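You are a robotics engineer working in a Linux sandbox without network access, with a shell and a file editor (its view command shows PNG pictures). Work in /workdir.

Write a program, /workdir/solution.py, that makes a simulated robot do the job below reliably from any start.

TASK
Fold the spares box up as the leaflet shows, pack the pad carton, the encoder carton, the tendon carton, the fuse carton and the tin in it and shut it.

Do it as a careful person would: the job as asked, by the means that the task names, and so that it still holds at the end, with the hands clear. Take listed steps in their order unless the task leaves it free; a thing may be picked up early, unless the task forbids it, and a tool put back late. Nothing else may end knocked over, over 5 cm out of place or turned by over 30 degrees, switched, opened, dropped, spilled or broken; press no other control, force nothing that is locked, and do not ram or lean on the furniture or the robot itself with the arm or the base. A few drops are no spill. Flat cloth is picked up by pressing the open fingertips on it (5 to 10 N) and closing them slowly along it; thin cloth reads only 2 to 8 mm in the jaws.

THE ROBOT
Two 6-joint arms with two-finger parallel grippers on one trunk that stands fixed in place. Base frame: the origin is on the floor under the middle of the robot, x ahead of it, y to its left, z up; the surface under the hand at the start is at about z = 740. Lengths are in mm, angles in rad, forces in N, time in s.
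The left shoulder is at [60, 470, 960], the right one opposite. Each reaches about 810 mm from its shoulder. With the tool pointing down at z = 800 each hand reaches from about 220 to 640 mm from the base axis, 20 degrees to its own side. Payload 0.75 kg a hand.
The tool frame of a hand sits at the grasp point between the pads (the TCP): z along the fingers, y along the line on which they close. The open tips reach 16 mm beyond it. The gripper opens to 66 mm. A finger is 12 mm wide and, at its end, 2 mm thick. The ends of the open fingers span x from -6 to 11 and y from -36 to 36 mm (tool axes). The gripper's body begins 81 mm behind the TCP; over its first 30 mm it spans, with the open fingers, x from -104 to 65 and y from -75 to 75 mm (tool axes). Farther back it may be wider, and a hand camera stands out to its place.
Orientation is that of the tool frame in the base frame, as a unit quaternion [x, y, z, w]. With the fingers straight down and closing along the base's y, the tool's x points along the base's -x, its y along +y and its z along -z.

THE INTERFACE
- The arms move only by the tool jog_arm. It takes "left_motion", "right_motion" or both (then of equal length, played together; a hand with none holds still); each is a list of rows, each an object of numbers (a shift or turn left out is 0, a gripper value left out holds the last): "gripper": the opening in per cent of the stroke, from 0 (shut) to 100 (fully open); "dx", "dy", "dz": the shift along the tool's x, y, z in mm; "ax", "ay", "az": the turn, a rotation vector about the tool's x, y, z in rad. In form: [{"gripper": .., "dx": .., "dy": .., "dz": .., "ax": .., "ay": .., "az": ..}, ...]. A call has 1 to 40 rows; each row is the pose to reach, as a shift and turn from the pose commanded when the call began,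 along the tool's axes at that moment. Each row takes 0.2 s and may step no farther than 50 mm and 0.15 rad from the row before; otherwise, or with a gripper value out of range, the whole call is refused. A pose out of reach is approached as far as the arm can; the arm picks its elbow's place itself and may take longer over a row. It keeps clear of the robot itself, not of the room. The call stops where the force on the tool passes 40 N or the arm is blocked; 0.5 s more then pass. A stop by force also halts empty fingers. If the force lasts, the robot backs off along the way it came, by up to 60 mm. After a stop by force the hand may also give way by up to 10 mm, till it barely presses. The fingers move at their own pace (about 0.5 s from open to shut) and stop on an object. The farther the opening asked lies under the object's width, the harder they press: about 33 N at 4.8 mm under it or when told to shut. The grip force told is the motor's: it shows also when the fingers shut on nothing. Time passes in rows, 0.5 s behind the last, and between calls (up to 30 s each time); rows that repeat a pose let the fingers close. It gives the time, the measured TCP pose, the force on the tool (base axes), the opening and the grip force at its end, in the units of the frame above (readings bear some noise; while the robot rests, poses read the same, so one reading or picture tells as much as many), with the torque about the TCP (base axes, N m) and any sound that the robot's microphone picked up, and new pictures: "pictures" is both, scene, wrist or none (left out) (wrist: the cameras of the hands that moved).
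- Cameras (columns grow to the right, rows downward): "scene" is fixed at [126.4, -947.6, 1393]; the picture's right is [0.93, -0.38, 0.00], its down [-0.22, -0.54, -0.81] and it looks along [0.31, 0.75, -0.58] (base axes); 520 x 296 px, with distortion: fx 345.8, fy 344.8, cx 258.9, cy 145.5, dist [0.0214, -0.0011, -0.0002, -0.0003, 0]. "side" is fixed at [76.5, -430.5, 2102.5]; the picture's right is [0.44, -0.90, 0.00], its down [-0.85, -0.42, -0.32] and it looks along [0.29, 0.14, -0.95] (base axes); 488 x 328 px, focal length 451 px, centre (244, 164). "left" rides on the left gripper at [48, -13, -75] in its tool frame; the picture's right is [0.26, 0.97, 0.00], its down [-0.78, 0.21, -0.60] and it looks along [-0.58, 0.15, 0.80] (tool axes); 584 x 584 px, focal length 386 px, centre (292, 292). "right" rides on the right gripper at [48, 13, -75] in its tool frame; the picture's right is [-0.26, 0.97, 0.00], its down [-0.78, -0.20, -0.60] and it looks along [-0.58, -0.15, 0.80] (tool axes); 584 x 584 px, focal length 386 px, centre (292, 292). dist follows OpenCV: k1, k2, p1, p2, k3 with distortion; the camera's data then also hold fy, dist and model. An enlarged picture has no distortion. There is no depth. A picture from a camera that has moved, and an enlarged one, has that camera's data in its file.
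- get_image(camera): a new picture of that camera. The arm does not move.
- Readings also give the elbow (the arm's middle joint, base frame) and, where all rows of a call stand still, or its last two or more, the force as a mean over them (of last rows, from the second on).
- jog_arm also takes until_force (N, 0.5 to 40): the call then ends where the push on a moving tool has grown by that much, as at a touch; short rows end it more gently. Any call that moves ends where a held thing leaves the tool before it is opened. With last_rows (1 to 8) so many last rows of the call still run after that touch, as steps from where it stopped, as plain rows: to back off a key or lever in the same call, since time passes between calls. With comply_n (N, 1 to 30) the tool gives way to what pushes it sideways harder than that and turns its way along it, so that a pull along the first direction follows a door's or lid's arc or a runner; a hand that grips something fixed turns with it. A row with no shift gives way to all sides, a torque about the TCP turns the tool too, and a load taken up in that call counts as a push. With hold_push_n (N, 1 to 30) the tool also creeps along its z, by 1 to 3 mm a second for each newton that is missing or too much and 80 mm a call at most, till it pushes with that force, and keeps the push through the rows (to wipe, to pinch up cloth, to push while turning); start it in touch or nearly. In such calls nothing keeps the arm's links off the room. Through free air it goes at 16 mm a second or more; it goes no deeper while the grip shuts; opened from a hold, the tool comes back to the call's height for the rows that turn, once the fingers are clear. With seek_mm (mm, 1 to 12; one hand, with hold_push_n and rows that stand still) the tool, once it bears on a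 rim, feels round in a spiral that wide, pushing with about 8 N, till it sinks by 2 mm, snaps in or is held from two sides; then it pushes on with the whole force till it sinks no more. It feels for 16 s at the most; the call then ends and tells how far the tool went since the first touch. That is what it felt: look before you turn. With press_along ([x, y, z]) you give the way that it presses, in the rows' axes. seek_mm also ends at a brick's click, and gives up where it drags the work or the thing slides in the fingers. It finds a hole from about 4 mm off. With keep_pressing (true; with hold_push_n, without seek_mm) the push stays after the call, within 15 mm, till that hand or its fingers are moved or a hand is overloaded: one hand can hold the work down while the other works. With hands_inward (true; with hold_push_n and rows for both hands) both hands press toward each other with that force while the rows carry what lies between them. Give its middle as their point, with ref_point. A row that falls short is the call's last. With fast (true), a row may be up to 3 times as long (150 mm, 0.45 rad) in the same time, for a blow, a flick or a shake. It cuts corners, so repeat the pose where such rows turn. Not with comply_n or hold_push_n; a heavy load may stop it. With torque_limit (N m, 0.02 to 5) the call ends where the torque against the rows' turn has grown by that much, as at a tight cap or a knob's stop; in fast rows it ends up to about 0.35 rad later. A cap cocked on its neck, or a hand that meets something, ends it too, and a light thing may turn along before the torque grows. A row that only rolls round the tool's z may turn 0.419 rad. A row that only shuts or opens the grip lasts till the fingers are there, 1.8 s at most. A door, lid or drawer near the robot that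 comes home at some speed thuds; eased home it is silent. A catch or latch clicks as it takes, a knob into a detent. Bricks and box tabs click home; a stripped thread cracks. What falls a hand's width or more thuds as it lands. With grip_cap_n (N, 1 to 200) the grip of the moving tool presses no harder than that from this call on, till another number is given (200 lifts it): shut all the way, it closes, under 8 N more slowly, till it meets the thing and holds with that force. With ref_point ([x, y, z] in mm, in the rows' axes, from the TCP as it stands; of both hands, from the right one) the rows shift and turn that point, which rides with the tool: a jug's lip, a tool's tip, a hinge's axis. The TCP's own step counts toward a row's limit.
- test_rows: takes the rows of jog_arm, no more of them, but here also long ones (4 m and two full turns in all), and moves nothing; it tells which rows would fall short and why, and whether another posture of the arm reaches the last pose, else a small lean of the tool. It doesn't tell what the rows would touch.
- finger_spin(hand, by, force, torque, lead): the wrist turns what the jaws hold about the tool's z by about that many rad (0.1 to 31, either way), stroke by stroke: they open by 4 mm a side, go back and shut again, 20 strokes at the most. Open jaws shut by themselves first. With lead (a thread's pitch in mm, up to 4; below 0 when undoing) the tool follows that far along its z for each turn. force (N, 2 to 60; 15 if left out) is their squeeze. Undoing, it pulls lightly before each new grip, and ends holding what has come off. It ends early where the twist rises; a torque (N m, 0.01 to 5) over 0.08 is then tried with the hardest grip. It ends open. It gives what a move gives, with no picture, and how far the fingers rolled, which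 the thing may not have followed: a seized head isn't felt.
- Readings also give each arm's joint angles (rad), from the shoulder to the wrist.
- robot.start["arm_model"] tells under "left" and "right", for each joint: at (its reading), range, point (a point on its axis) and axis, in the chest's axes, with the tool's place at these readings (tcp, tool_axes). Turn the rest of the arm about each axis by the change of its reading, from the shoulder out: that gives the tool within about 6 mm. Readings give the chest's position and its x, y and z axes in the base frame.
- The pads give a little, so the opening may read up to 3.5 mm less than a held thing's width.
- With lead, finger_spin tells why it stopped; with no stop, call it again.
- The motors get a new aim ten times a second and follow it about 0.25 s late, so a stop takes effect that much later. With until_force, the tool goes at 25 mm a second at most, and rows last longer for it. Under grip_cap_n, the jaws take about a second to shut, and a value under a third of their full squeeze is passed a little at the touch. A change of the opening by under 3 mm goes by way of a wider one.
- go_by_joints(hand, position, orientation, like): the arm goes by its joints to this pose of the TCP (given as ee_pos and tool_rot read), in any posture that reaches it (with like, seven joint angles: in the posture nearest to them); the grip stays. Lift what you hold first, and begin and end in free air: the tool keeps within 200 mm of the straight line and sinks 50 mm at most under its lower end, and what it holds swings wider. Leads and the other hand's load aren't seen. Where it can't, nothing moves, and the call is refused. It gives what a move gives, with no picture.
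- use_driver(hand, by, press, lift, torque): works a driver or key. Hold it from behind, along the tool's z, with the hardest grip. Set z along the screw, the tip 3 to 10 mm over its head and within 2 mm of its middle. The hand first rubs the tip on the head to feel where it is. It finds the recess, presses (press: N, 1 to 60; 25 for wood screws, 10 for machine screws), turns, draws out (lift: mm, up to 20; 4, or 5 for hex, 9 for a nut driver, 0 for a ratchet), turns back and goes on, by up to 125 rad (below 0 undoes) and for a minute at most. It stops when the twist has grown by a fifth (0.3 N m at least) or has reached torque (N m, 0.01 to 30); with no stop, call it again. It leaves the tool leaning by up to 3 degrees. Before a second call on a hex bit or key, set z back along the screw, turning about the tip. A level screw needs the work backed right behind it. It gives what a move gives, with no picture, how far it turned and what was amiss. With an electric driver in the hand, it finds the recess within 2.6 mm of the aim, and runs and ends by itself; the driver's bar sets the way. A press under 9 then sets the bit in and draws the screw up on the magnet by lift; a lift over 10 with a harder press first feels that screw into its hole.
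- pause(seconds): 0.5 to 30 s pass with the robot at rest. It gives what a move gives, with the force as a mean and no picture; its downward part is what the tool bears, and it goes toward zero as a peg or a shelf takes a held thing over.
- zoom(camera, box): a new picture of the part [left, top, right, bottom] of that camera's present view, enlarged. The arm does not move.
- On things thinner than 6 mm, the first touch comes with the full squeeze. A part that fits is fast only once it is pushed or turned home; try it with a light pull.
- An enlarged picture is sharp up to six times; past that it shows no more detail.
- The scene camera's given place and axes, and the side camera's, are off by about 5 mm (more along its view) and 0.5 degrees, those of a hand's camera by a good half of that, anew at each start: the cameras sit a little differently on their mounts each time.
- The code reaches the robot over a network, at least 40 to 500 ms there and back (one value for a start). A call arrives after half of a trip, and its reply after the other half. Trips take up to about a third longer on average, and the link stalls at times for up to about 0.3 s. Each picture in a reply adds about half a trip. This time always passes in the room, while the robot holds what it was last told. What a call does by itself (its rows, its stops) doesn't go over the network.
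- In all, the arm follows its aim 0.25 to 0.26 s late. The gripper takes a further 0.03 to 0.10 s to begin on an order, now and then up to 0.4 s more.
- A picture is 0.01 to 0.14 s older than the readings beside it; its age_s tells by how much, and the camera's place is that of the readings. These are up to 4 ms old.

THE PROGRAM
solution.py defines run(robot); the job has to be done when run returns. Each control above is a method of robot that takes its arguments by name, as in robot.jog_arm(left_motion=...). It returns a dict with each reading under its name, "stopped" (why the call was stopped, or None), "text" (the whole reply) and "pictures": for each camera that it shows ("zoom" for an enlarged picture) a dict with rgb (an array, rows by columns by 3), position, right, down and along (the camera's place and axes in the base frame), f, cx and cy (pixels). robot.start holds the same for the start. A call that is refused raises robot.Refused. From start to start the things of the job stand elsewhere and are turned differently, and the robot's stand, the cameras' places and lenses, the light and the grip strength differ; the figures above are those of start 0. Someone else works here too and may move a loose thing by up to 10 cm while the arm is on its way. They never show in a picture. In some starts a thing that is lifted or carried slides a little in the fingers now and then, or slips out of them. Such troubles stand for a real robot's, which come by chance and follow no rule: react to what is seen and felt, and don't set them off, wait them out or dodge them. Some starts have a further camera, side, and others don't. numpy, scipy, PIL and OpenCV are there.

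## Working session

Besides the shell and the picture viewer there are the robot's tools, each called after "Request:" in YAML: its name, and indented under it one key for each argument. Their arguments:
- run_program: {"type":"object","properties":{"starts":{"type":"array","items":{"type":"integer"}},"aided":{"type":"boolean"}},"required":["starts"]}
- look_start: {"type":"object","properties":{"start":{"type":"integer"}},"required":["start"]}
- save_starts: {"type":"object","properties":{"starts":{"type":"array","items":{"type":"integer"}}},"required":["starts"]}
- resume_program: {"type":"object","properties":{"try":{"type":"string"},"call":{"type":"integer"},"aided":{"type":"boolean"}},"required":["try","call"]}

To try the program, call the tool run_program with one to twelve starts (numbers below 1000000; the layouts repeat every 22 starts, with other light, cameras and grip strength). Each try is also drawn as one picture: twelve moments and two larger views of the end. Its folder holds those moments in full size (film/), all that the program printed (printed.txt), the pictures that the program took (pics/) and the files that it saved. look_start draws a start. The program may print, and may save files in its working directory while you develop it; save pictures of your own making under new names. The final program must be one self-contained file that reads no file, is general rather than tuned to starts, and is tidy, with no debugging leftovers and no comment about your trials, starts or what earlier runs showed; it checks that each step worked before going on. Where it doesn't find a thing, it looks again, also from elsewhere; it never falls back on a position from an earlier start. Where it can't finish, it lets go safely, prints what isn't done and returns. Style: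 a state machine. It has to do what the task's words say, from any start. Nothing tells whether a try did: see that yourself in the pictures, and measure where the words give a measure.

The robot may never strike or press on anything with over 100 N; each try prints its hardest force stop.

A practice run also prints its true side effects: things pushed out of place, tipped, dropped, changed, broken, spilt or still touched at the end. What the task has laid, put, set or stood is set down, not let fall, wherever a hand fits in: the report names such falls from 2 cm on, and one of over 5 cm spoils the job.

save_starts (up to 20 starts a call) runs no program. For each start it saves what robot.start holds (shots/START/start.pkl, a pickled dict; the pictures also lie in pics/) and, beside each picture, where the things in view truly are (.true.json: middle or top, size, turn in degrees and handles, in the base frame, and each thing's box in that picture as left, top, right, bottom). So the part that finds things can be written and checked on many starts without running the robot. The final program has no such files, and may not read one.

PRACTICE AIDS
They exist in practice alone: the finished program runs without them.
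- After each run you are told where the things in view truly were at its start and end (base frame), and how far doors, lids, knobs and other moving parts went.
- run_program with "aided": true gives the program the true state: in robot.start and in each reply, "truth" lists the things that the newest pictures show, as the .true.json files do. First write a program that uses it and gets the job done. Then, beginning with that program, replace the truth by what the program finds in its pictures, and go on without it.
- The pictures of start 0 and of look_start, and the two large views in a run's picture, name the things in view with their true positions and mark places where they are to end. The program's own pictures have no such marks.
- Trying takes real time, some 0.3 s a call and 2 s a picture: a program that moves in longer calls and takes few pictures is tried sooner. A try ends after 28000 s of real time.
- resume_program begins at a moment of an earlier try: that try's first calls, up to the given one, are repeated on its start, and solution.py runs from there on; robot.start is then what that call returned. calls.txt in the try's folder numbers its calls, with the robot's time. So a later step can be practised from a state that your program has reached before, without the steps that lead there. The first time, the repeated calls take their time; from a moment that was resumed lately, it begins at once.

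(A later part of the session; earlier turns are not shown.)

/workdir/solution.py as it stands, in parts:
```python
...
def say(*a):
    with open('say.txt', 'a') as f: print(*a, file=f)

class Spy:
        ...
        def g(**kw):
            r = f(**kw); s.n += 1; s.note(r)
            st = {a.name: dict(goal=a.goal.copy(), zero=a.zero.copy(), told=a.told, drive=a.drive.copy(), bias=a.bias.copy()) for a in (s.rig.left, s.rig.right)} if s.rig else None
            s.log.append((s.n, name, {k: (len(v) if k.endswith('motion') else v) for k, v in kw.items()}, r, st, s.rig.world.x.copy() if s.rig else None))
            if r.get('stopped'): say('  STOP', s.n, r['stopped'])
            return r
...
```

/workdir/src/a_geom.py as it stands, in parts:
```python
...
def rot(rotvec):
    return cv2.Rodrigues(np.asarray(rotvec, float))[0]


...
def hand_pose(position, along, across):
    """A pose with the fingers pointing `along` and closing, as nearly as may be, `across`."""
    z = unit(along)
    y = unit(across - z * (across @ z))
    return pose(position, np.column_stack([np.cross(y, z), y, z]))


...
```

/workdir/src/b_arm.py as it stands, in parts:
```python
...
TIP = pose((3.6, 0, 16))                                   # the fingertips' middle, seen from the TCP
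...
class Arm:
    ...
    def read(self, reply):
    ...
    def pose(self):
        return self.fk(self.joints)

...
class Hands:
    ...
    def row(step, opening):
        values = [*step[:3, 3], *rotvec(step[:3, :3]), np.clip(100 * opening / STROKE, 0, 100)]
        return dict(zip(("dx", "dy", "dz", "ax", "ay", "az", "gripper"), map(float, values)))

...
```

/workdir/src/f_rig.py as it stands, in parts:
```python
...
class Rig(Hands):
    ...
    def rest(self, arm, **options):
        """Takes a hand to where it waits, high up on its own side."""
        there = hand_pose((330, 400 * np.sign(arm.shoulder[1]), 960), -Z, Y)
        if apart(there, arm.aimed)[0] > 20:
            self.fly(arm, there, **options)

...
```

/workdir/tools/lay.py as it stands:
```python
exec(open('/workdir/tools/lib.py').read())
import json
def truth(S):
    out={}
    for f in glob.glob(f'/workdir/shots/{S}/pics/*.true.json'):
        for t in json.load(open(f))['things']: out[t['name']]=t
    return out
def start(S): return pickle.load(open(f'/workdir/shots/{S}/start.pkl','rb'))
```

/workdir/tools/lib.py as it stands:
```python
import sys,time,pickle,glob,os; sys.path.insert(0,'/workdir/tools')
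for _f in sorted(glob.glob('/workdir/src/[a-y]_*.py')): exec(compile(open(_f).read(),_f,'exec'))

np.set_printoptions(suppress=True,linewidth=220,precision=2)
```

```bash
cd /workdir && cat > ex/a.py <<'E'
STOP_AT = lambda g: g.state not in ('get_ready', 'fold_sides') or g.tries[g.state] > 1
E
./b ex/a.py; cat tools/mos.py tools/say.py tools/sl.sh
```

```text
2187 lines
import sys,glob,cv2,numpy as np
# mos.py run pattern [cols] [width] [first] [last] [crop x0 y0 x1 y1]
run=glob.glob(f'/workdir/runs/{sys.argv[1]}*')[0]; fs=sorted(glob.glob(f'{run}/{sys.argv[2]}'))
a=[int(x) for x in sys.argv[3:]]+[None]*9; cols=a[0] or 3; W=a[1] or 450; fs=fs[a[2]:a[3]]
ims=[]
for f in fs:
    im=cv2.imread(f)
    if a[4] is not None: im=im[a[5]:a[7],a[4]:a[6]]
    im=cv2.resize(im,(W,int(W*im.shape[0]/im.shape[1])),interpolation=cv2.INTER_AREA if im.shape[1]>W else cv2.INTER_CUBIC); cv2.putText(im,f.split('/')[-1][:-4],(3,14),0,0.45,(0,255,255),1); ims.append(im)
H=max(i.shape[0] for i in ims); ims=[np.pad(i,((0,H-i.shape[0]),(0,0),(0,0))) for i in ims]
while len(ims)%cols: ims.append(ims[0]*0)
cv2.imwrite('/workdir/out/a.png',np.vstack([np.hstack(ims[i:i+cols]) for i in range(0,len(ims),cols)]))
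import sys,glob,re
t=open(glob.glob(f'/workdir/runs/{sys.argv[1]}*'+(sys.argv[2] if len(sys.argv)>2 else ''))[0]+'/say.txt').read()
if len(sys.argv)>3 or "-l" in sys.argv[0]: pass
for a,b in (('left front ear','e++'),('right front ear','e-+'),('left back ear','e+-'),('right back ear','e--'),('left side','s+'),('right side','s-'),('inner wall','f3'),('wall top','f2'),('front wall','f1'),('back wall','bk'),('lid flap','flap'),('left lid wing','w+'),('right lid wing','w-'),('.0, ',','),('.0]',']'),(' tilt 0','')): t=t.replace(a,b)
print('\n'.join(re.sub(r' +',' ',l)[:230] for l in t.split('\n')))
#!/bin/bash
python3 /workdir/tools/say.py $@ | sed 's/f2=[0-9.]* //;s/f3=[0-9.]* //;s/f1=[0-9.]* //;s/e[+-][+]=[0-9.]* //g;s/s[+-]=[0-9.]* //g;s/ r \[[^]]*\]//'
```

Request:
run_program:
  starts: [0,14,4]
  aided: true

```text
start 0: the program ran to its end; ended at 237 s after 108 calls; force stops 1, the hardest at 40 N; side effects: none; picture: runs/065_start0/film.png
truly, at the start (base frame, mm): spares box middle [360.0, -265.0, 742.0], turned -152.0 degrees; pad carton middle [457.0, 20.0, 749.0], turned -128.0 degrees; spares box inside top [361.0, -267.0, 743.0], turned -152.0 degrees; encoder carton middle [557.0, -66.0, 750.0], turned 175.0 degrees; tendon carton middle [582.0, 55.0, 749.0], turned 145.0 degrees; fuse carton middle [351.0, 91.0, 749.0], turned -154.0 degrees; tin middle [485.0, -106.0, 749.0], turned 98.0 degrees; spares box left front ear middle [403.0, -116.0, 742.0], turned to -0.0 degrees (shut 90.0, open 0.0); spares box inner wall middle [281.0, -115.0, 742.0], turned to 0.0 degrees (shut 90.0, open 0.0); spares box wall top middle [295.0, -140.0, 742.0], turned to -0.0 degrees (shut 90.0, open 0.0); spares box front wall middle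 [308.0, -166.0, 742.0], turned to -0.0 degrees (shut 90.0, open 0.0); spares box right side middle [265.0, -315.0, 742.0], turned to -0.0 degrees (shut 90.0, open 0.0); spares box back wall middle [412.0, -364.0, 742.0], turned to -0.1 degrees (shut 90.0, open 0.0); spares box left side middle [455.0, -215.0, 742.0], turned to -0.0 degrees (shut 90.0, open 0.0); spares box right back ear middle [317.0, -414.0, 742.0], turned to -0.0 degrees (shut 90.0, open 0.0); spares box right front ear middle [213.0, -215.0, 742.0], turned to -0.0 degrees (shut 90.0, open 0.0)
truly, at the end (base frame, mm): spares box middle [358.0, -266.0, 741.0], turned -152.0 degrees; pad carton middle [405.0, -650.0, 749.0], turned -146.0 degrees; spares box inside top [359.0, -267.0, 743.0], turned -152.0 degrees; encoder carton middle [557.0, -66.0, 750.0], turned 175.0 degrees; tendon carton middle [582.0, 55.0, 749.0], turned 145.0 degrees; fuse carton middle [495.0, 157.0, 749.0], turned -152.0 degrees; tin middle [543.0, -631.0, 749.0], turned 98.0 degrees; spares box inner wall middle [279.0, -116.0, 742.0], turned to -0.0 degrees (shut 90.0, open 0.0); spares box right back ear middle [316.0, -414.0, 742.0], turned to 0.1 degrees (shut 90.0, open 0.0); spares box wall top middle [293.0, -141.0, 742.0], turned to -0.0 degrees (shut 90.0, open 0.0); spares box back wall middle [411.0, -365.0, 742.0], turned to 0.0 degrees (shut 90.0, open 0.0); spares box left front ear middle [401.0, -116.0, 742.0], turned to 0.0 degrees (shut 90.0, open 0.0); spares box right side middle [264.0, -316.0, 742.0], turned to 0.1 degrees (shut 90.0, open 0.0); spares box right lid wing middle [376.0, -508.0, 742.0], turned to 0.0 degrees (shut 90.0, open 0.0); spares box front wall middle [306.0, -166.0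, 742.0], turned to 0.0 degrees (shut 90.0, open 0.0); spares box lid middle [460.0, -460.0, 742.0], turned to -0.0 degrees (shut 90.0, open 0.0)
truly, parts that move: spares box left front ear turns from 90 (shut) to 0 (open) degrees: -0 at the start, -0 to -0 on the way, 0 at the end; spares box inner wall turns from 90 (shut) to 0 (open) degrees: 0 at the start, 0 to 0 on the way, -0 at the end; spares box wall top turns from 90 (shut) to 0 (open) degrees: -0 at the start, -0 to -0 on the way, -0 at the end; spares box front wall turns from 90 (shut) to 0 (open) degrees: -0 at the start, -0 to -0 on the way, 0 at the end; spares box right side turns from 90 (shut) to 0 (open) degrees: -0 at the start, -0 to 0.1 on the way, 0.1 at the end; spares box back wall turns from 90 (shut) to 0 (open) degrees: -0.1 at the start, -0.1 to 0.1 on the way, 0 at the end; spares box left side turns from 90 (shut) to 0 (open) degrees: -0 at the start, -0 to -0 on the way, -0 at the end; spares box right back ear turns from 90 (shut) to 0 (open) degrees: -0 at the start, -0 to 0.1 on the way, 0.1 at the end
Trouble with the side walls: stopped in row 3 (right hand): the force on the tool passed its limit at 40 N (the readings are from after the stop); the commanded pose is now the measured one.
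Trouble with the side walls: out of reach.

start 14: the program ran to its end; ended at 189 s after 121 calls; force stops 0; side effects: none; picture: runs/065_start14/film.png
truly, at the start (base frame, mm): spares box middle [352.0, -164.0, 741.0], turned -176.0 degrees; pad carton middle [352.0, 107.0, 749.0], turned 105.0 degrees; spares box inside top [352.0, -166.0, 743.0], turned -176.0 degrees; encoder carton middle [333.0, 206.0, 750.0], turned 29.0 degrees; tendon carton middle [562.0, 183.0, 749.0], turned -138.0 degrees; fuse carton middle [433.0, 133.0, 749.0], turned 119.0 degrees; tin middle [636.0, 120.0, 749.0], turned 178.0 degrees; spares box right side middle [245.0, -172.0, 741.0], turned to -0.0 degrees (shut 90.0, open 0.0); spares box front wall middle [343.0, -52.0, 741.0], turned to -0.0 degrees (shut 90.0, open 0.0); spares box right front ear middle [237.0, -60.0, 741.0], turned to -0.0 degrees (shut 90.0, open 0.0); spares box wall top middle [341.0, -23.0, 741.0], turned to -0.0 degrees (shut 90.0, open 0.0); spares box back wall middle [361.0, -276.0, 741.0], turned to -0.0 degrees (shut 90.0, open 0.0); spares box left side middle [459.0, -155.0, 741.0], turned to -0.0 degrees (shut 90.0, open 0.0); spares box inner wall middle [339.0, 5.0, 741.0], turned to -0.0 degrees (shut 90.0, open 0.0); spares box right back ear middle [254.0, -284.0, 741.0], turned to 0.0 degrees (shut 90.0, open 0.0); spares box left front ear middle [450.0, -43.0, 741.0], turned to -0.0 degrees (shut 90.0, open 0.0)
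truly, at the end (base frame, mm): spares box middle [352.0, -164.0, 741.0], turned -176.0 degrees; pad carton middle [525.0, 262.0, 749.0], turned 101.0 degrees; spares box inside top [352.0, -166.0, 743.0], turned -176.0 degrees; encoder carton middle [452.0, 231.0, 750.0], turned 28.0 degrees; tendon carton middle [562.0, 183.0, 749.0], turned -138.0 degrees; fuse carton middle [496.0, 159.0, 749.0], turned 130.0 degrees; tin middle [636.0, 120.0, 749.0], turned 178.0 degrees; spares box inner wall middle [339.0, 5.0, 741.0], turned to -0.0 degrees (shut 90.0, open 0.0); spares box lid middle [369.0, -382.0, 741.0], turned to 0.0 degrees (shut 90.0, open 0.0); spares box wall top middle [341.0, -23.0, 741.0], turned to -0.0 degrees (shut 90.0, open 0.0); spares box right lid wing middle [273.0, -393.0, 741.0], turned to 0.0 degrees (shut 90.0, open 0.0); spares box left front ear middle [450.0, -43.0, 741.0], turned to -0.0 degrees (shut 90.0, open 0.0); spares box lid flap middle [377.0, -484.0, 741.0], turned to 0.0 degrees (shut 90.0, open 0.0); spares box front wall middle [343.0, -52.0, 741.0], turned to -0.0 degrees (shut 90.0, open 0.0); spares box back wall middle [361.0, -276.0, 741.0], turned to -0.0 degrees (shut 90.0, open 0.0); spares box left lid wing middle [466.0, -378.0, 741.0], turned to 0.0 degrees (shut 90.0, open 0.0)
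truly, parts that move: spares box right side turns from 90 (shut) to 0 (open) degrees: -0 at the start, -0 to -0 on the way, -0 at the end; spares box front wall turns from 90 (shut) to 0 (open) degrees: -0 at the start, -0 to -0 on the way, -0 at the end; spares box right front ear turns from 90 (shut) to 0 (open) degrees: -0 at the start, -0 to -0 on the way, -0 at the end; spares box wall top turns from 90 (shut) to 0 (open) degrees: -0 at the start, -0 to -0 on the way, -0 at the end; spares box back wall turns from 90 (shut) to 0 (open) degrees: -0 at the start, -0 to -0 on the way, -0 at the end; spares box left side turns from 90 (shut) to 0 (open) degrees: -0 at the start, -0 to -0 on the way, -0 at the end; spares box inner wall turns from 90 (shut) to 0 (open) degrees: -0 at the start, -0 to -0 on the way, -0 at the end; spares box right back ear turns from 90 (shut) to 0 (open) degrees: 0 at the start, 0 to 0 on the way, 0 at the end
Trouble with the side walls: the encoder carton is not in the jaws.
Trouble with the side walls: out of reach.

start 4: the program ran to its end; ended at 132 s after 58 calls; force stops 0; side effects: none; picture: runs/065_start4/film.png
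truly, at the start (base frame, mm): spares box middle [492.0, -37.0, 741.0], turned -173.0 degrees; pad carton middle [297.0, 30.0, 749.0], turned -177.0 degrees; spares box inside top [493.0, -38.0, 743.0], turned -173.0 degrees; encoder carton middle [364.0, 302.0, 750.0], turned -13.0 degrees; tendon carton middle [441.0, 218.0, 749.0], turned -11.0 degrees; fuse carton middle [581.0, 275.0, 749.0], turned 168.0 degrees; tin middle [582.0, 161.0, 749.0], turned 108.0 degrees; spares box inner wall middle [472.0, 132.0, 741.0], turned to -0.0 degrees (shut 90.0, open 0.0); spares box right side middle [386.0, -50.0, 741.0], turned to -0.0 degrees (shut 90.0, open 0.0); spares box right front ear middle [373.0, 62.0, 741.0], turned to -0.0 degrees (shut 90.0, open 0.0); spares box wall top middle [475.0, 103.0, 741.0], turned to -0.0 degrees (shut 90.0, open 0.0); spares box front wall middle [479.0, 75.0, 741.0], turned to -0.0 degrees (shut 90.0, open 0.0); spares box right back ear middle [400.0, -161.0, 741.0], turned to 0.0 degrees (shut 90.0, open 0.0); spares box left front ear middle [585.0, 88.0, 741.0], turned to -0.0 degrees (shut 90.0, open 0.0); spares box back wall middle [506.0, -148.0, 741.0], turned to -0.0 degrees (shut 90.0, open 0.0); spares box right lid wing middle [423.0, -269.0, 741.0], turned to 0.0 degrees (shut 90.0, open 0.0)
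truly, at the end (base frame, mm): spares box middle [492.0, -37.0, 741.0], turned -173.0 degrees; pad carton middle [312.0, -60.0, 749.0], turned -177.0 degrees; spares box inside top [493.0, -38.0, 743.0], turned -173.0 degrees; encoder carton middle [364.0, 302.0, 750.0], turned -13.0 degrees; tendon carton middle [441.0, 218.0, 749.0], turned -11.0 degrees; fuse carton middle [581.0, 275.0, 749.0], turned 168.0 degrees; tin middle [582.0, 161.0, 749.0], turned 108.0 degrees; spares box inner wall middle [472.0, 132.0, 741.0], turned to -0.0 degrees (shut 90.0, open 0.0); spares box wall top middle [475.0, 103.0, 741.0], turned to -0.0 degrees (shut 90.0, open 0.0); spares box left front ear middle [585.0, 88.0, 741.0], turned to -0.0 degrees (shut 90.0, open 0.0); spares box front wall middle [479.0, 75.0, 741.0], turned to -0.0 degrees (shut 90.0, open 0.0); spares box right lid wing middle [423.0, -269.0, 741.0], turned to 0.0 degrees (shut 90.0, open 0.0); spares box right front ear middle [373.0, 62.0, 741.0], turned to -0.0 degrees (shut 90.0, open 0.0); spares box lid flap middle [532.0, -356.0, 741.0], turned to 0.0 degrees (shut 90.0, open 0.0); spares box left side middle [599.0, -24.0, 741.0], turned to -0.0 degrees (shut 90.0, open 0.0); spares box lid middle [519.0, -254.0, 741.0], turned to 0.0 degrees (shut 90.0, open 0.0)
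truly, parts that move: spares box inner wall turns from 90 (shut) to 0 (open) degrees: -0 at the start, -0 to -0 on the way, -0 at the end; spares box right side turns from 90 (shut) to 0 (open) degrees: -0 at the start, -0 to -0 on the way, -0 at the end; spares box right front ear turns from 90 (shut) to 0 (open) degrees: -0 at the start, -0 to -0 on the way, -0 at the end; spares box wall top turns from 90 (shut) to 0 (open) degrees: -0 at the start, -0 to -0 on the way, -0 at the end; spares box front wall turns from 90 (shut) to 0 (open) degrees: -0 at the start, -0 to -0 on the way, -0 at the end; spares box right back ear turns from 90 (shut) to 0 (open) degrees: 0 at the start, 0 to 0 on the way, 0 at the end; spares box left front ear turns from 90 (shut) to 0 (open) degrees: -0 at the start, -0 to -0 on the way, -0 at the end; spares box back wall turns from 90 (shut) to 0 (open) degrees: -0 at the start, -0 to -0 on the way, -0 at the end
Trouble with the side walls: the pad carton is not in the jaws.
Trouble with the side walls: the pad carton is not where it was.
```

```bash
cd /workdir && for s in 0 14 4; do echo "== $s"; cut -c1-200 runs/065_start$s/say.txt; done
```

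```text
== 0
0 t=0 get_ready calibrate
   5 look ss mis=[0, 0] box [ 360.4 -273.4   27.8] err [ 0.4 -8.4 -0.2] 
   7 look r mis=[0] box [ 356.4 -270.3   27.9] err [-3.6 -5.3 -0.1] 
   9 look r mis=[270] box [ 355.4 -268.1   27.8] err [-4.6 -3.1 -0.2] 
   11 look r mis=[0] box [ 358.  -266.8   27.7] err [-2.  -1.8 -0.3] 
   13 look r mis=[0] box [ 358.3 -266.    27.7] err [-1.7 -1.  -0.3] 
   15 look r mis=[0] box [ 358.5 -266.1   27.7] err [-1.5 -1.1 -0.3] 
   17 look r mis=[0] box [ 358.8 -265.8   27.7] err [-1.2 -0.8 -0.3] 
   20 look l mis=[0] box [ 359.5 -266.8   27.5] err [-0.5 -1.8 -0.5] 
   22 look l mis=[0] box [ 359.9 -267.1   27.4] err [-0.1 -2.1 -0.6] 
   24 look l mis=[0] box [ 360.3 -267.    27.3] err [ 0.3 -2.  -0.7] 
   26 look l mis=[0] box [ 360.3 -266.9   27.3] err [ 0.3 -1.9 -0.7] 
   28 look l mis=[0] box [ 360.2 -266.7   27.3] err [ 0.2 -1.7 -0.7] 
   30 look l mis=[0] box [ 360.1 -266.5   27.4] err [ 0.1 -1.5 -0.6] 
31 t=84 fold_sides transfer <<run_path>.Grasp object at 0x7fc42bc8e1d0> [495.  160.    0.5] False
   33 sight fuse carton [353.2  90.8  26.1] base 0.0 off 1 err [ 2.2 -0.2] 0
45 t=106 fold_sides transfer <<run_path>.Grasp object at 0x7fc42bc8d350> [ 540. -635.    0.] False
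   48 sight tin [ 485.2 -108.2    0. ] base 0.0 off 8 err [ 0.2 -2.2] 82
59 t=132 fold_sides transfer <<run_path>.Grasp object at 0x7fc42bc8f9d0> [ 405.  -650.     0.6] False
   61 sight pad carton [457.2  17.8  52.3] base 0.0 off 3 err [ 0.2 -2.2] 0
76 t=162 fold_sides tip_up ('side', -1)
   78 look r mis=[0] box [ 359.4 -266.9   27.4] err [-0.6 -1.9 -0.6] 
  STOP 81 stopped in row 3 (right hand): the force on the tool passed its limit at 40 N (the readings are from after the stop); the commanded pose is now the me
  TROUBLE 81 tip_up stopped in row 3 (right hand): the force on the tool passed its limit at 40 N (the readings are from after the stop); the commanded pose is now the measured one
81 t=171 fold_sides withdraw
85 t=181 fold_sides survey
   91 look srl mis=[0, 0, 0] box [ 359.3 -267.3   27.3] err [ 0.3 -2.3 -0.7] 
91 t=197 fold_sides tip_up ('side', -1)
   94 look r mis=[0] box [ 358.3 -266.9   27.4] err [-0.7 -1.9 -0.6] 
   98 right hand out of reach, approached as far as the arm can: row 1 (row 1: the arm would meet the robot's body; short by 3.0 mm and 0.017 rad)
  TROUBLE 98 tip_up out of reach
98 t=214 fold_sides withdraw
102 t=223 fold_sides survey
   108 look srl mis=[0, 0, 0] box [ 357.9 -267.3   27.3] err [-0.1 -1.3 -0.7] 
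END 108 fold_sides t=237 real=249 cpu=23 box [ 357.9 -267.3   27.3] err [-0.1 -1.3 -0.7] 
== 14
0 t=0 get_ready calibrate
   5 look ss mis=[252, 297] box [ 355.4 -156.3    4.9] err [3.4 7.7 0.9] 
   7 look r mis=[108] box [ 356.  -158.1    4.9] err [4.  5.9 0.9] 
   9 look r mis=[0] box [ 353.6 -157.4    5. ] err [1.6 6.6 1. ] 
   11 look r mis=[0] box [ 352.4 -158.     4.9] err [0.4 6.  0.9] 
   13 look r mis=[0] box [ 352.6 -158.     4.9] err [0.6 6.  0.9] 
   15 look r mis=[0] box [ 352.4 -158.5    4.9] err [0.4 5.5 0.9] 
   17 look r mis=[0] box [ 352.4 -158.4    4.9] err [0.4 5.6 0.9] 
   20 look l mis=[0] box [ 355.2 -161.     4.4] err [3.2 3.  0.4] 
   22 look l mis=[0] box [ 356.5 -162.2    4.2] err [4.5 1.8 0.2] 
   24 look l mis=[180] box [ 356.2 -162.3    4.3] err [4.2 1.7 0.3] 
   26 look l mis=[0] box [ 355.9 -162.9    4.3] err [3.9 1.1 0.3] 
   28 look l mis=[0] box [ 355.6 -162.6    4.4] err [3.6 1.4 0.4] 
   30 look l mis=[0] box [ 355.5 -162.8    4.4] err [3.5 1.2 0.4] 
31 t=65 fold_sides search encoder carton
34 t=70 fold_sides transfer <<run_path>.Grasp object at 0x7fe2bf944d50> [450.  235.    0.9] False
   36 sight encoder carton [333.8 207.   27.5] base 0.0 off 24 err [0.8 1. ] -1
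36 t=75 fold_sides transfer <<run_path>.Grasp object at 0x7fe2bf944950> [450.  235.    0.5] False
   38 sight encoder carton [335.  205.8  28.9] base 0.0 off 1 err [ 2.  -0.2] -0
  TROUBLE 44 transfer the encoder carton is not in the jaws
44 t=83 fold_sides withdraw
47 t=90 fold_sides survey
   53 look srl mis=[333, 0, 0] box [ 354.7 -162.8    4.6] err [2.7 1.2 0.6] 
53 t=98 fold_sides transfer <<run_path>.Grasp object at 0x7fe2bf944650> [450.  235.    0.5] False
   55 sight encoder carton [411.8 191.4  28.9] base 0.0 off 77 err [-0.2  1.4] -0
55 t=101 fold_sides transfer <<run_path>.Grasp object at 0x7fe2bf945bd0> [450.  235.    0.5] False
   57 sight encoder carton [413.6 191.4  30.3] base 0.0 off 2 err [1.6 1.4] 1
72 t=117 fold_sides transfer <<run_path>.Grasp object at 0x7fe2bf944a50> [525.  265.    1.8] False
   74 sight pad carton [353.8 109.  105.9] base 0.0 off 5 err [1.8 2. ] 1
89 t=135 fold_sides transfer <<run_path>.Grasp object at 0x7fe2bf945ed0> [495.  160.    2.3] False
   91 sight fuse carton [436.  134.  118.3] base 0.0 off 9 err [3. 1.] -1
105 t=154 fold_sides tip_up ('side', -1)
   108 look r mis=[0] box [ 355.4 -166.7    4.5] err [ 3.4 -2.7  0.5] 
   111 right hand out of reach, approached as far as the arm can: row 1 (row 1: the arm would meet the robot's body; short by 5.0 mm and 0.017 rad)
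  TROUBLE 111 tip_up out of reach
111 t=164 fold_sides withdraw
115 t=172 fold_sides survey
   121 look srl mis=[0, 0, 162] box [ 355.3 -165.4    4.5] err [ 3.3 -1.4  0.5] 
END 121 fold_sides t=189 real=214 cpu=22 box [ 355.3 -165.4    4.5] err [ 3.3 -1.4  0.5] 
== 4
0 t=0 get_ready calibrate
   5 look ss mis=[288, 729] box [494.4 -37.1   6.6] err [ 2.4 -0.1 -0.4] 
   7 look r mis=[0] box [496.8 -35.8   6.8] err [ 4.8  1.2 -0.2] 
   9 look r mis=[0] box [497.3 -34.1   6.8] err [ 5.3  2.9 -0.2] 
   11 look r mis=[0] box [498.3 -37.2   7. ] err [ 6.3 -0.2 -0. ] 
   13 look r mis=[0] box [497.7 -36.8   7. ] err [ 5.7  0.2 -0. ] 
   15 look r mis=[0] box [497.  -36.4   6.9] err [ 5.   0.6 -0.1] 
   17 look r mis=[0] box [496.9 -36.    6.9] err [ 4.9  1.  -0.1] 
   20 look l mis=[0] box [494.4 -33.5   7.2] err [2.4 3.5 0.2] 
   22 look l mis=[0] box [491.3 -30.3   7.6] err [-0.7  6.7  0.6] 
   24 look l mis=[0] box [492.9 -31.8   7.4] err [0.9 5.2 0.4] 
   26 look l mis=[0] box [493.  -31.7   7.4] err [1.  5.3 0.4] 
   29 look l mis=[0] box [493.  -31.8   7.4] err [1.  5.2 0.4] 
   31 look l mis=[0] box [493.1 -31.9   7.4] err [1.1 5.1 0.4] 
32 t=84 fold_sides transfer <<run_path>.Grasp object at 0x7fd0844265d0> [450. 310.   0.] False
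   34 sight pad carton [296.2  33.    2.8] base 0.0 off 4 err [-0.8  3. ] -0
  TROUBLE 40 transfer the pad carton is not in the jaws
40 t=97 fold_sides withdraw
43 t=103 fold_sides survey
   49 look srl mis=[720, 0, 0] box [493.1 -31.8   7.4] err [1.1 5.2 0.4] 
49 t=114 fold_sides transfer <<run_path>.Grasp object at 0x7fd098c859d0> [450. 310.   0.] False
  TROUBLE 51 transfer the pad carton is not where it was
51 t=117 fold_sides withdraw
52 t=121 fold_sides survey
   58 look srl mis=[720, 0, 0] box [493.2 -31.5   7.3] err [1.2 5.5 0.3] 
END 58 fold_sides t=131 real=158 cpu=19 box [493.2 -31.5   7.3] err [1.2 5.5 0.3] 
```

```bash
cd /workdir && ls runs/065_start0 runs/065_start0/film runs/065_start0/pics | head -80; sed -n 76,84p runs/065_start0/calls.txt | cut -c1-400
```

```text
runs/065_start0:
calls.txt
film
film.png
log.pkl
pics
printed.txt
say.txt
snap_000_get_ready.pkl
snap_031_fold_sides.pkl
snap_045_fold_sides.pkl
snap_059_fold_sides.pkl
snap_076_fold_sides.pkl
snap_091_fold_sides.pkl
snap_108_fold_sides.pkl
solution.py
start0.z

runs/065_start0/film:
00_0s.png
01_16s.png
02_32s.png
03_62s.png
04_84s.png
05_96s.png
06_118s.png
07_139s.png
08_166s.png
09_192s.png
10_213s.png
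11_237s.png

runs/065_start0/pics:
000_left.json
000_left.png
000_right.json
000_right.png
000_scene.json
000_scene.png
000_side.json
000_side.png
006_scene.json
006_scene.png
009_right.json
009_right.png
012_right.json
012_right.png
014_right.json
014_right.png
017_right.json
017_right.png
019_right.json
019_right.png
022_right.json
022_right.png
026_left.json
026_left.png
029_left.json
029_left.png
031_left.json
031_left.png
034_left.json
034_left.png
036_left.json
036_left.png
039_left.json
039_left.png
044_left.json
044_left.png
062_right.json
062_right.png
078_right.json
078_right.png
098_right.json
098_right.png
107_scene.json
107_scene.png
109_right.json
109_right.png
113_left.json
76 162.1 s jog_arm
77 165.9 s jog_arm
78 166.2 s get_image
79 167.9 s jog_arm
80 169.6 s jog_arm
81 171.2 s jog_arm
82 172.2 s go_by_joints
83 173.6 s jog_arm
84 175.9 s jog_arm
```

View /workdir/runs/065_start0/film.png

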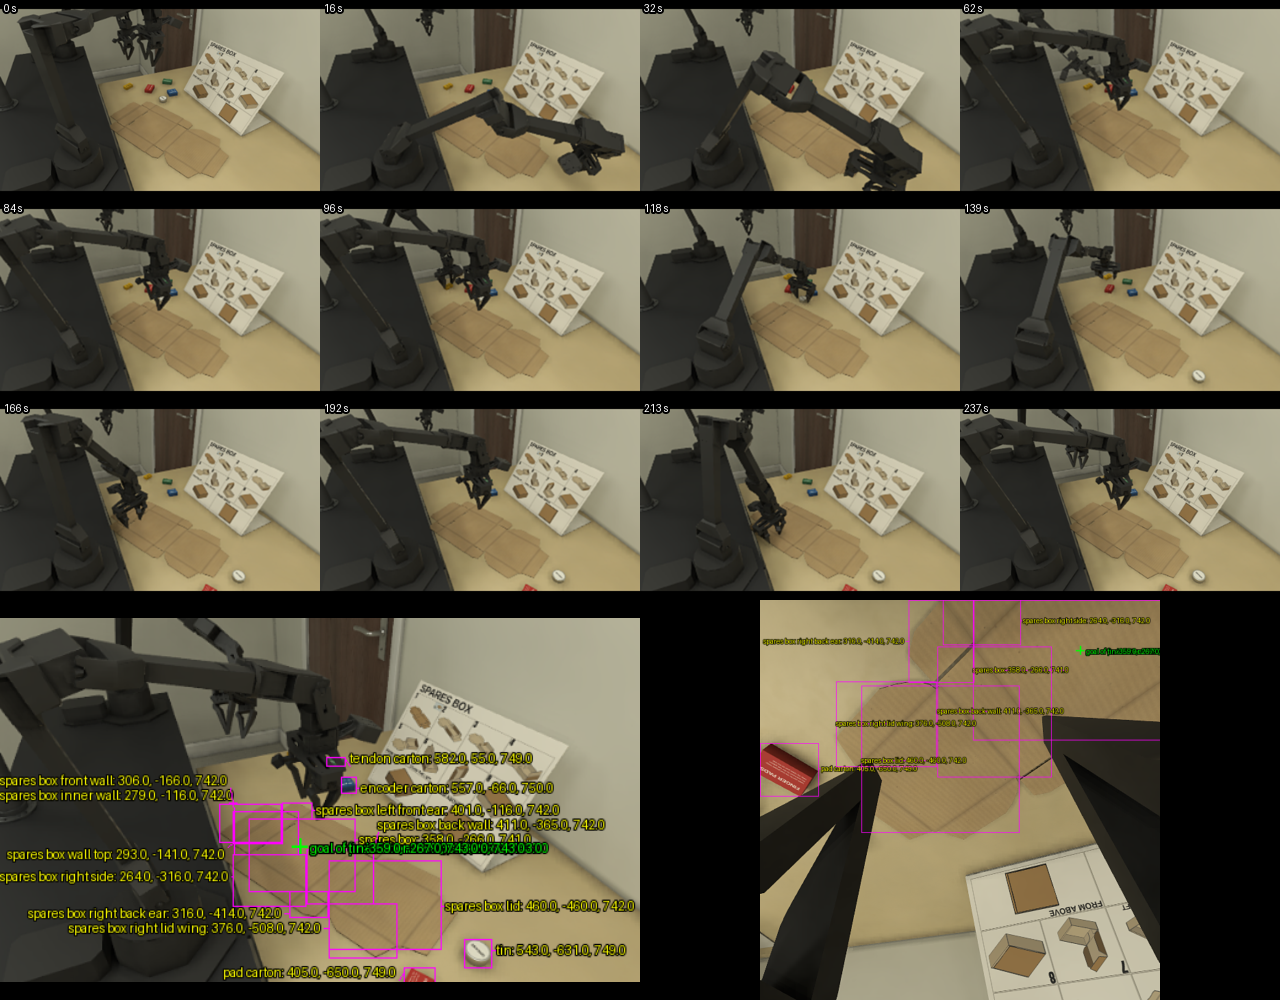

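```bash
cd /workdir && cat > ex/a.py <<'E'
def experiment(g):
    for arm in (g.right, g.left): g.rest(arm, margin=60)
    for arm, ys in ((g.right, (-330, -150, 0)), (g.left, (0, 200))):
        for y in ys:
            for z in (742, 800):
                for yaw, lean in ((0, 0), (90, 0), (-90, 0), (180, 0), (90, 20), (90, -20)):
                    if z > 750 and lean: continue
                    rows = []
                    for x in (330, 100):
                        hand = pose((x, y, z), rot(Y * np.radians(lean))) @ hand_pose((0, 0, 0), -Z, rot(Z * np.radians(yaw)) @ Y) @ pose(-TIP[:3, 3])
                        rows.append(g.row(np.linalg.inv(arm.told) @ hand, 66))
                    try:
                        r = g.robot.test_rows(**{arm.name + '_motion': rows})
                        say(arm.name, y, z, yaw, lean, r['text'].replace('\n', ' | ')[:330])
                    except g.robot.Refused as e: say('ref', e)
E
./b ex/a.py
```

```text
2201 lines
```

Request:
run_program:
  starts: [14]
  aided: true

```text
start 14: the program ran to its end; ended at 8 s after 54 calls; force stops 0; side effects: none; picture: runs/066_start14/film.png
truly, at the start (base frame, mm): spares box middle [352.0, -164.0, 741.0], turned -176.0 degrees; pad carton middle [352.0, 107.0, 749.0], turned 105.0 degrees; spares box inside top [352.0, -166.0, 743.0], turned -176.0 degrees; encoder carton middle [333.0, 206.0, 750.0], turned 29.0 degrees; tendon carton middle [562.0, 183.0, 749.0], turned -138.0 degrees; fuse carton middle [433.0, 133.0, 749.0], turned 119.0 degrees; tin middle [636.0, 120.0, 749.0], turned 178.0 degrees; spares box right side middle [245.0, -172.0, 741.0], turned to -0.0 degrees (shut 90.0, open 0.0); spares box front wall middle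 [343.0, -52.0, 741.0], turned to -0.0 degrees (shut 90.0, open 0.0); spares box right front ear middle [237.0, -60.0, 741.0], turned to -0.0 degrees (shut 90.0, open 0.0); spares box wall top middle [341.0, -23.0, 741.0], turned to -0.0 degrees (shut 90.0, open 0.0); spares box back wall middle [361.0, -276.0, 741.0], turned to -0.0 degrees (shut 90.0, open 0.0); spares box left side middle [459.0, -155.0, 741.0], turned to -0.0 degrees (shut 90.0, open 0.0); spares box inner wall middle [339.0, 5.0, 741.0], turned to -0.0 degrees (shut 90.0, open 0.0); spares box right back ear middle [254.0, -284.0, 741.0], turned to 0.0 degrees (shut 90.0, open 0.0); spares box left front ear middle [450.0, -43.0, 741.0], turned to -0.0 degrees (shut 90.0, open 0.0)
truly, at the end (base frame, mm): spares box middle [352.0, -164.0, 741.0], turned -176.0 degrees; pad carton middle [352.0, 107.0, 749.0], turned 105.0 degrees; spares box inside top [352.0, -166.0, 743.0], turned -176.0 degrees; encoder carton middle [333.0, 206.0, 750.0], turned 29.0 degrees; tendon carton middle [562.0, 183.0, 749.0], turned -138.0 degrees; fuse carton middle [433.0, 133.0, 749.0], turned 119.0 degrees; tin middle [636.0, 120.0, 749.0], turned 178.0 degrees; spares box lid middle [369.0, -382.0, 741.0], turned to 0.0 degrees (shut 90.0, open 0.0); spares box right lid wing middle [273.0, -393.0, 741.0], turned to 0.0 degrees (shut 90.0, open 0.0); spares box lid flap middle [377.0, -484.0, 741.0], turned to 0.0 degrees (shut 90.0, open 0.0); spares box back wall middle [361.0, -276.0, 741.0], turned to -0.0 degrees (shut 90.0, open 0.0); spares box right back ear middle [254.0, -284.0, 741.0], turned to 0.0 degrees (shut 90.0, open 0.0); spares box left lid wing middle [466.0, -378.0, 741.0], turned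 to 0.0 degrees (shut 90.0, open 0.0); spares box left back ear middle [467.0, -267.0, 741.0], turned to 0.0 degrees (shut 90.0, open 0.0); spares box right side middle [245.0, -172.0, 741.0], turned to -0.0 degrees (shut 90.0, open 0.0); tennis ball middle [449.0, -665.0, 777.0], turned -67.0 degrees
truly, parts that move: spares box right side turns from 90 (shut) to 0 (open) degrees: -0 at the start, -0 to -0 on the way, -0 at the end; spares box front wall turns from 90 (shut) to 0 (open) degrees: -0 at the start, -0 to -0 on the way, -0 at the end; spares box right front ear turns from 90 (shut) to 0 (open) degrees: -0 at the start, -0 to -0 on the way, -0 at the end; spares box wall top turns from 90 (shut) to 0 (open) degrees: -0 at the start, -0 to -0 on the way, -0 at the end; spares box back wall turns from 90 (shut) to 0 (open) degrees: -0 at the start, -0 to -0 on the way, -0 at the end; spares box left side turns from 90 (shut) to 0 (open) degrees: -0 at the start, -0 to -0 on the way, -0 at the end; spares box inner wall turns from 90 (shut) to 0 (open) degrees: -0 at the start, -0 to -0 on the way, -0 at the end; spares box right back ear turns from 90 (shut) to 0 (open) degrees: 0 at the start, 0 to 0 on the way, 0 at the end
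```

```bash
cd /workdir && grep -v '^   ' runs/066_start14/say.txt | cut -c1-300 | head -14
```

```text
right -330 742 0 0 right hand would fall short: row 2 (row 2: the arm would meet the robot's body; short by 136.0 mm and 0.0 rad; no clear posture reaches the last pose from here)
right -330 742 90 0 right hand would fall short: row 2 (row 2: the arm would meet the robot's body; short by 154.0 mm and 0.0 rad; no clear posture reaches the last pose from here)
right -330 742 -90 0 right hand would fall short: row 2 (row 2: the arm would meet the robot's body; short by 154.0 mm and 0.0 rad; no clear posture reaches the last pose from here)
right -330 742 180 0 right hand would fall short: row 1, 2 (row 1: joint 6 at its end (1 is at the shoulder); short by 38.0 mm and 0.506 rad; no clear posture reaches the last pose from here)
right -330 742 90 20 right hand would fall short: row 2 (row 2: the arm would meet the robot's body; short by 113.0 mm and 0.0 rad; no clear posture reaches the last pose from here)
right -330 742 90 -20 right hand would fall short: row 2 (row 2: the arm would meet the robot's body; short by 188.0 mm and 0.0 rad; no clear posture reaches the last pose from here)
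right -330 800 0 0 right hand would fall short: row 2 (row 2: the arm would meet the robot's body; short by 90.0 mm and 0.0 rad; no clear posture reaches the last pose from here)
right -330 800 90 0 right hand would fall short: row 2 (row 2: the arm would meet the robot's body; short by 125.0 mm and 0.0 rad; no clear posture reaches the last pose from here)
right -330 800 -90 0 right hand would fall short: row 2 (row 2: the arm would meet the robot's body; short by 125.0 mm and 0.0 rad; no clear posture reaches the last pose from here)
right -330 800 180 0 right hand would fall short: row 1, 2 (row 1: joint 6 at its end (1 is at the shoulder); short by 30.0 mm and 0.541 rad; no clear posture reaches the last pose from here)
right -150 742 0 0 right hand would fall short: row 2 (row 2: the arm would meet the robot's body; short by 135.0 mm and 0.0 rad; no clear posture reaches the last pose from here)
right -150 742 90 0 right hand would fall short: row 2 (row 2: the arm would meet the robot's body; short by 154.0 mm and 0.0 rad; no clear posture reaches the last pose from here)
right -150 742 -90 0 right hand would fall short: row 2 (row 2: the arm would meet the robot's body; short by 154.0 mm and 0.0 rad; no clear posture reaches the last pose from here)
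right -150 742 180 0 right hand would fall short: row 1, 2 (row 1: joint 6 at its end (1 is at the shoulder); short by 89.0 mm and 0.838 rad; no clear posture reaches the last pose from here)
```

```bash
cd /workdir && grep -v '^   ' runs/066_start14/say.txt | sed 's/ hand would fall short: //; s/; no clear.*//; s/the arm would meet the robot.s//' | cut -c1-120 | tail -38; python3 - <<'E'
exec(open('/workdir/tools/lay.py').read())
for S in list(range(24))+[44,45]:
    T=truth(S); print(S,[(n,t.get('centre'),t.get('size')) for n,t in T.items() if 'spares' not in n and 'carton' not in n and n!='tin'])
E
```

```text
right -150 742 180 0 rightrow 1, 2 (row 1: joint 6 at its end (1 is at the shoulder); short by 89.0 mm and 0.838 rad
right -150 742 90 20 rightrow 2 (row 2:  body; short by 113.0 mm and 0.0 rad
right -150 742 90 -20 rightrow 2 (row 2:  body; short by 188.0 mm and 0.0 rad
right -150 800 0 0 rightrow 2 (row 2:  body; short by 89.0 mm and 0.0 rad
right -150 800 90 0 rightrow 2 (row 2:  body; short by 125.0 mm and 0.0 rad
right -150 800 -90 0 rightrow 2 (row 2:  body; short by 125.0 mm and 0.0 rad
right -150 800 180 0 rightrow 1, 2 (row 1: joint 6 at its end (1 is at the shoulder); short by 80.0 mm and 0.838 rad
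right 0 742 0 0 rightrow 2 (row 2:  body; short by 135.0 mm and 0.0 rad
right 0 742 90 0 rightrow 2 (row 2:  body; short by 154.0 mm and 0.0 rad
right 0 742 -90 0 rightrow 2 (row 2:  body; short by 154.0 mm and 0.0 rad
right 0 742 180 0 rightrow 1, 2 (row 1: joint 6 at its end (1 is at the shoulder); short by 145.0 mm and 0.977 rad
right 0 742 90 20 rightrow 2 (row 2:  body; short by 113.0 mm and 0.0 rad
right 0 742 90 -20 rightrow 2 (row 2:  body; short by 188.0 mm and 0.0 rad
right 0 800 0 0 rightrow 2 (row 2:  body; short by 90.0 mm and 0.0 rad
right 0 800 90 0 rightrow 2 (row 2:  body; short by 125.0 mm and 0.0 rad
right 0 800 -90 0 rightrow 2 (row 2:  body; short by 125.0 mm and 0.0 rad
right 0 800 180 0 rightrow 1, 2 (row 1: joint 6 at its end (1 is at the shoulder); short by 137.0 mm and 0.977 rad
left 0 742 0 0 leftrow 2 (row 2:  body; short by 135.0 mm and 0.0 rad
left 0 742 90 0 leftrow 2 (row 2:  body; short by 154.0 mm and 0.0 rad
left 0 742 -90 0 leftrow 2 (row 2:  body; short by 154.0 mm and 0.0 rad
left 0 742 180 0 leftrow 1, 2 (row 1: joint 6 at its end (1 is at the shoulder); short by 144.0 mm and 0.977 rad
left 0 742 90 20 leftrow 2 (row 2:  body; short by 113.0 mm and 0.0 rad
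left 0 742 90 -20 leftrow 2 (row 2: joint 6 at its end (1 is at the shoulder); short by 197.0 mm and 0.017 rad
left 0 800 0 0 leftrow 2 (row 2:  body; short by 91.0 mm and 0.0 rad
left 0 800 90 0 leftrow 2 (row 2:  body; short by 125.0 mm and 0.0 rad
left 0 800 -90 0 leftrow 2 (row 2:  body; short by 125.0 mm and 0.0 rad
left 0 800 180 0 leftrow 1, 2 (row 1: joint 6 at its end (1 is at the shoulder); short by 136.0 mm and 0.977 rad
left 200 742 0 0 leftrow 2 (row 2:  body; short by 136.0 mm and 0.0 rad
left 200 742 90 0 leftrow 2 (row 2:  body; short by 154.0 mm and 0.0 rad
left 200 742 -90 0 leftrow 2 (row 2:  body; short by 154.0 mm and 0.0 rad
left 200 742 180 0 leftrow 1, 2 (row 1: joint 6 at its end (1 is at the shoulder); short by 72.0 mm and 0.75 rad
left 200 742 90 20 leftrow 2 (row 2:  body; short by 113.0 mm and 0.0 rad
left 200 742 90 -20 leftrow 1, 2 (row 1: joint 6 at its end (1 is at the shoulder); short by 10.0 mm and 0.052 rad
left 200 800 0 0 leftrow 2 (row 2:  body; short by 90.0 mm and 0.0 rad
left 200 800 90 0 leftrow 2 (row 2:  body; short by 125.0 mm and 0.0 rad
left 200 800 -90 0 leftrow 2 (row 2:  body; short by 125.0 mm and 0.0 rad
left 200 800 180 0 leftrow 1, 2 (row 1: joint 6 at its end (1 is at the shoulder); short by 63.0 mm and 0.75 rad
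END 54 get_ready t=6 real=26 cpu=1 box [0. 0. 0.] err [-352.  164.   -4.] 
0 []
1 []
2 []
3 []
4 []
5 []
6 []
7 []
8 []
9 []
10 []
11 []
12 []
13 []
14 []
15 []
16 []
17 []
18 []
19 []
20 []
21 []
22 []
23 []
44 []
45 []
```

```bash
cd /workdir && python3 tools/mos.py 065_start14 'pics/0[0-4]*t.png' 5 300 0 15
```

```text
(no output)
```

View /workdir/out/a.png

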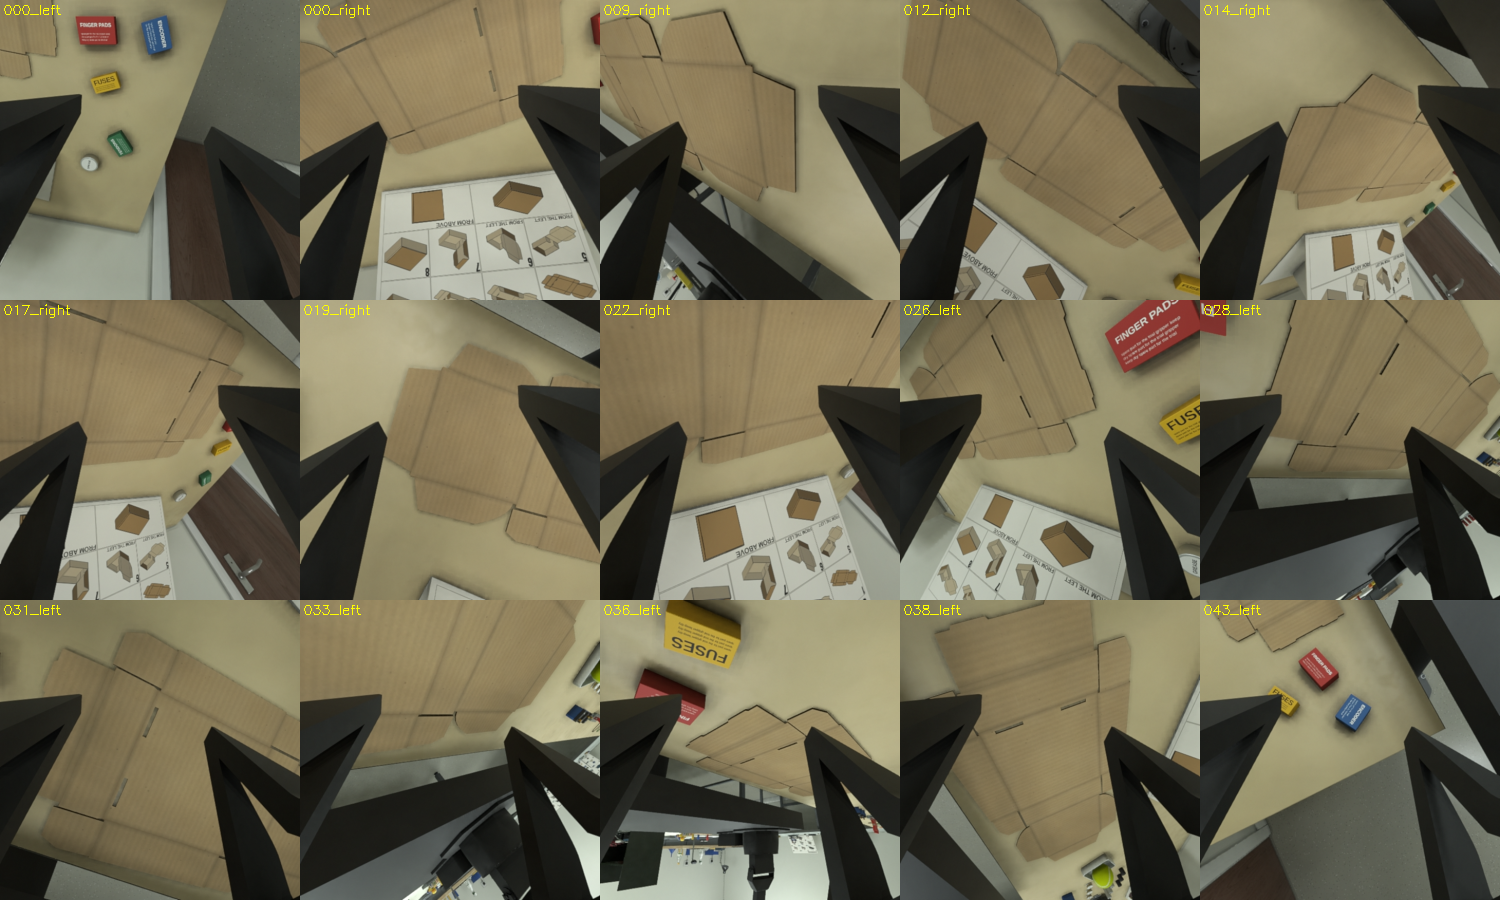

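View /workdir/runs/066_start14/film.png

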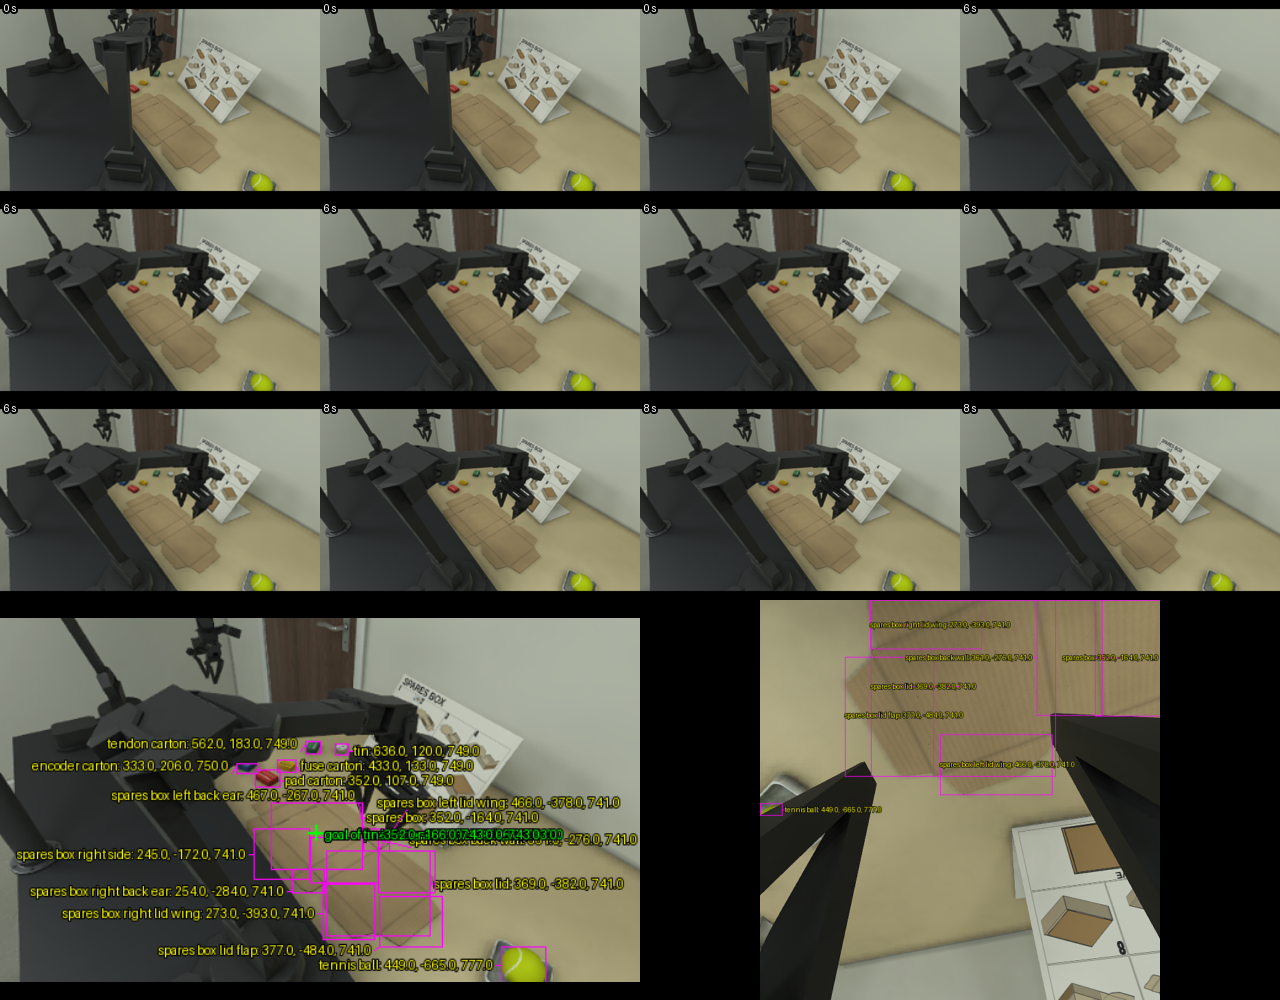

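```bash
cd /workdir && python3 - <<'E'
import cv2,numpy as np,glob
ims=[]
for S in range(22):
    im=cv2.imread(f'shots/{S}/pics/000_scene.png') if glob.glob(f'shots/{S}/pics/000_scene.png') else cv2.imread(sorted(glob.glob(f'shots/{S}/pics/*scene.png'))[0])
    im=cv2.resize(im,(380,216),interpolation=cv2.INTER_AREA); cv2.putText(im,str(S),(3,14),0,0.5,(0,255,255),1); ims.append(im)
ims+= [ims[0]*0]*2
cv2.imwrite('out/b.png',np.vstack([np.hstack(ims[i:i+4]) for i in range(0,24,4)]))
E
```

```text
(no output)
```

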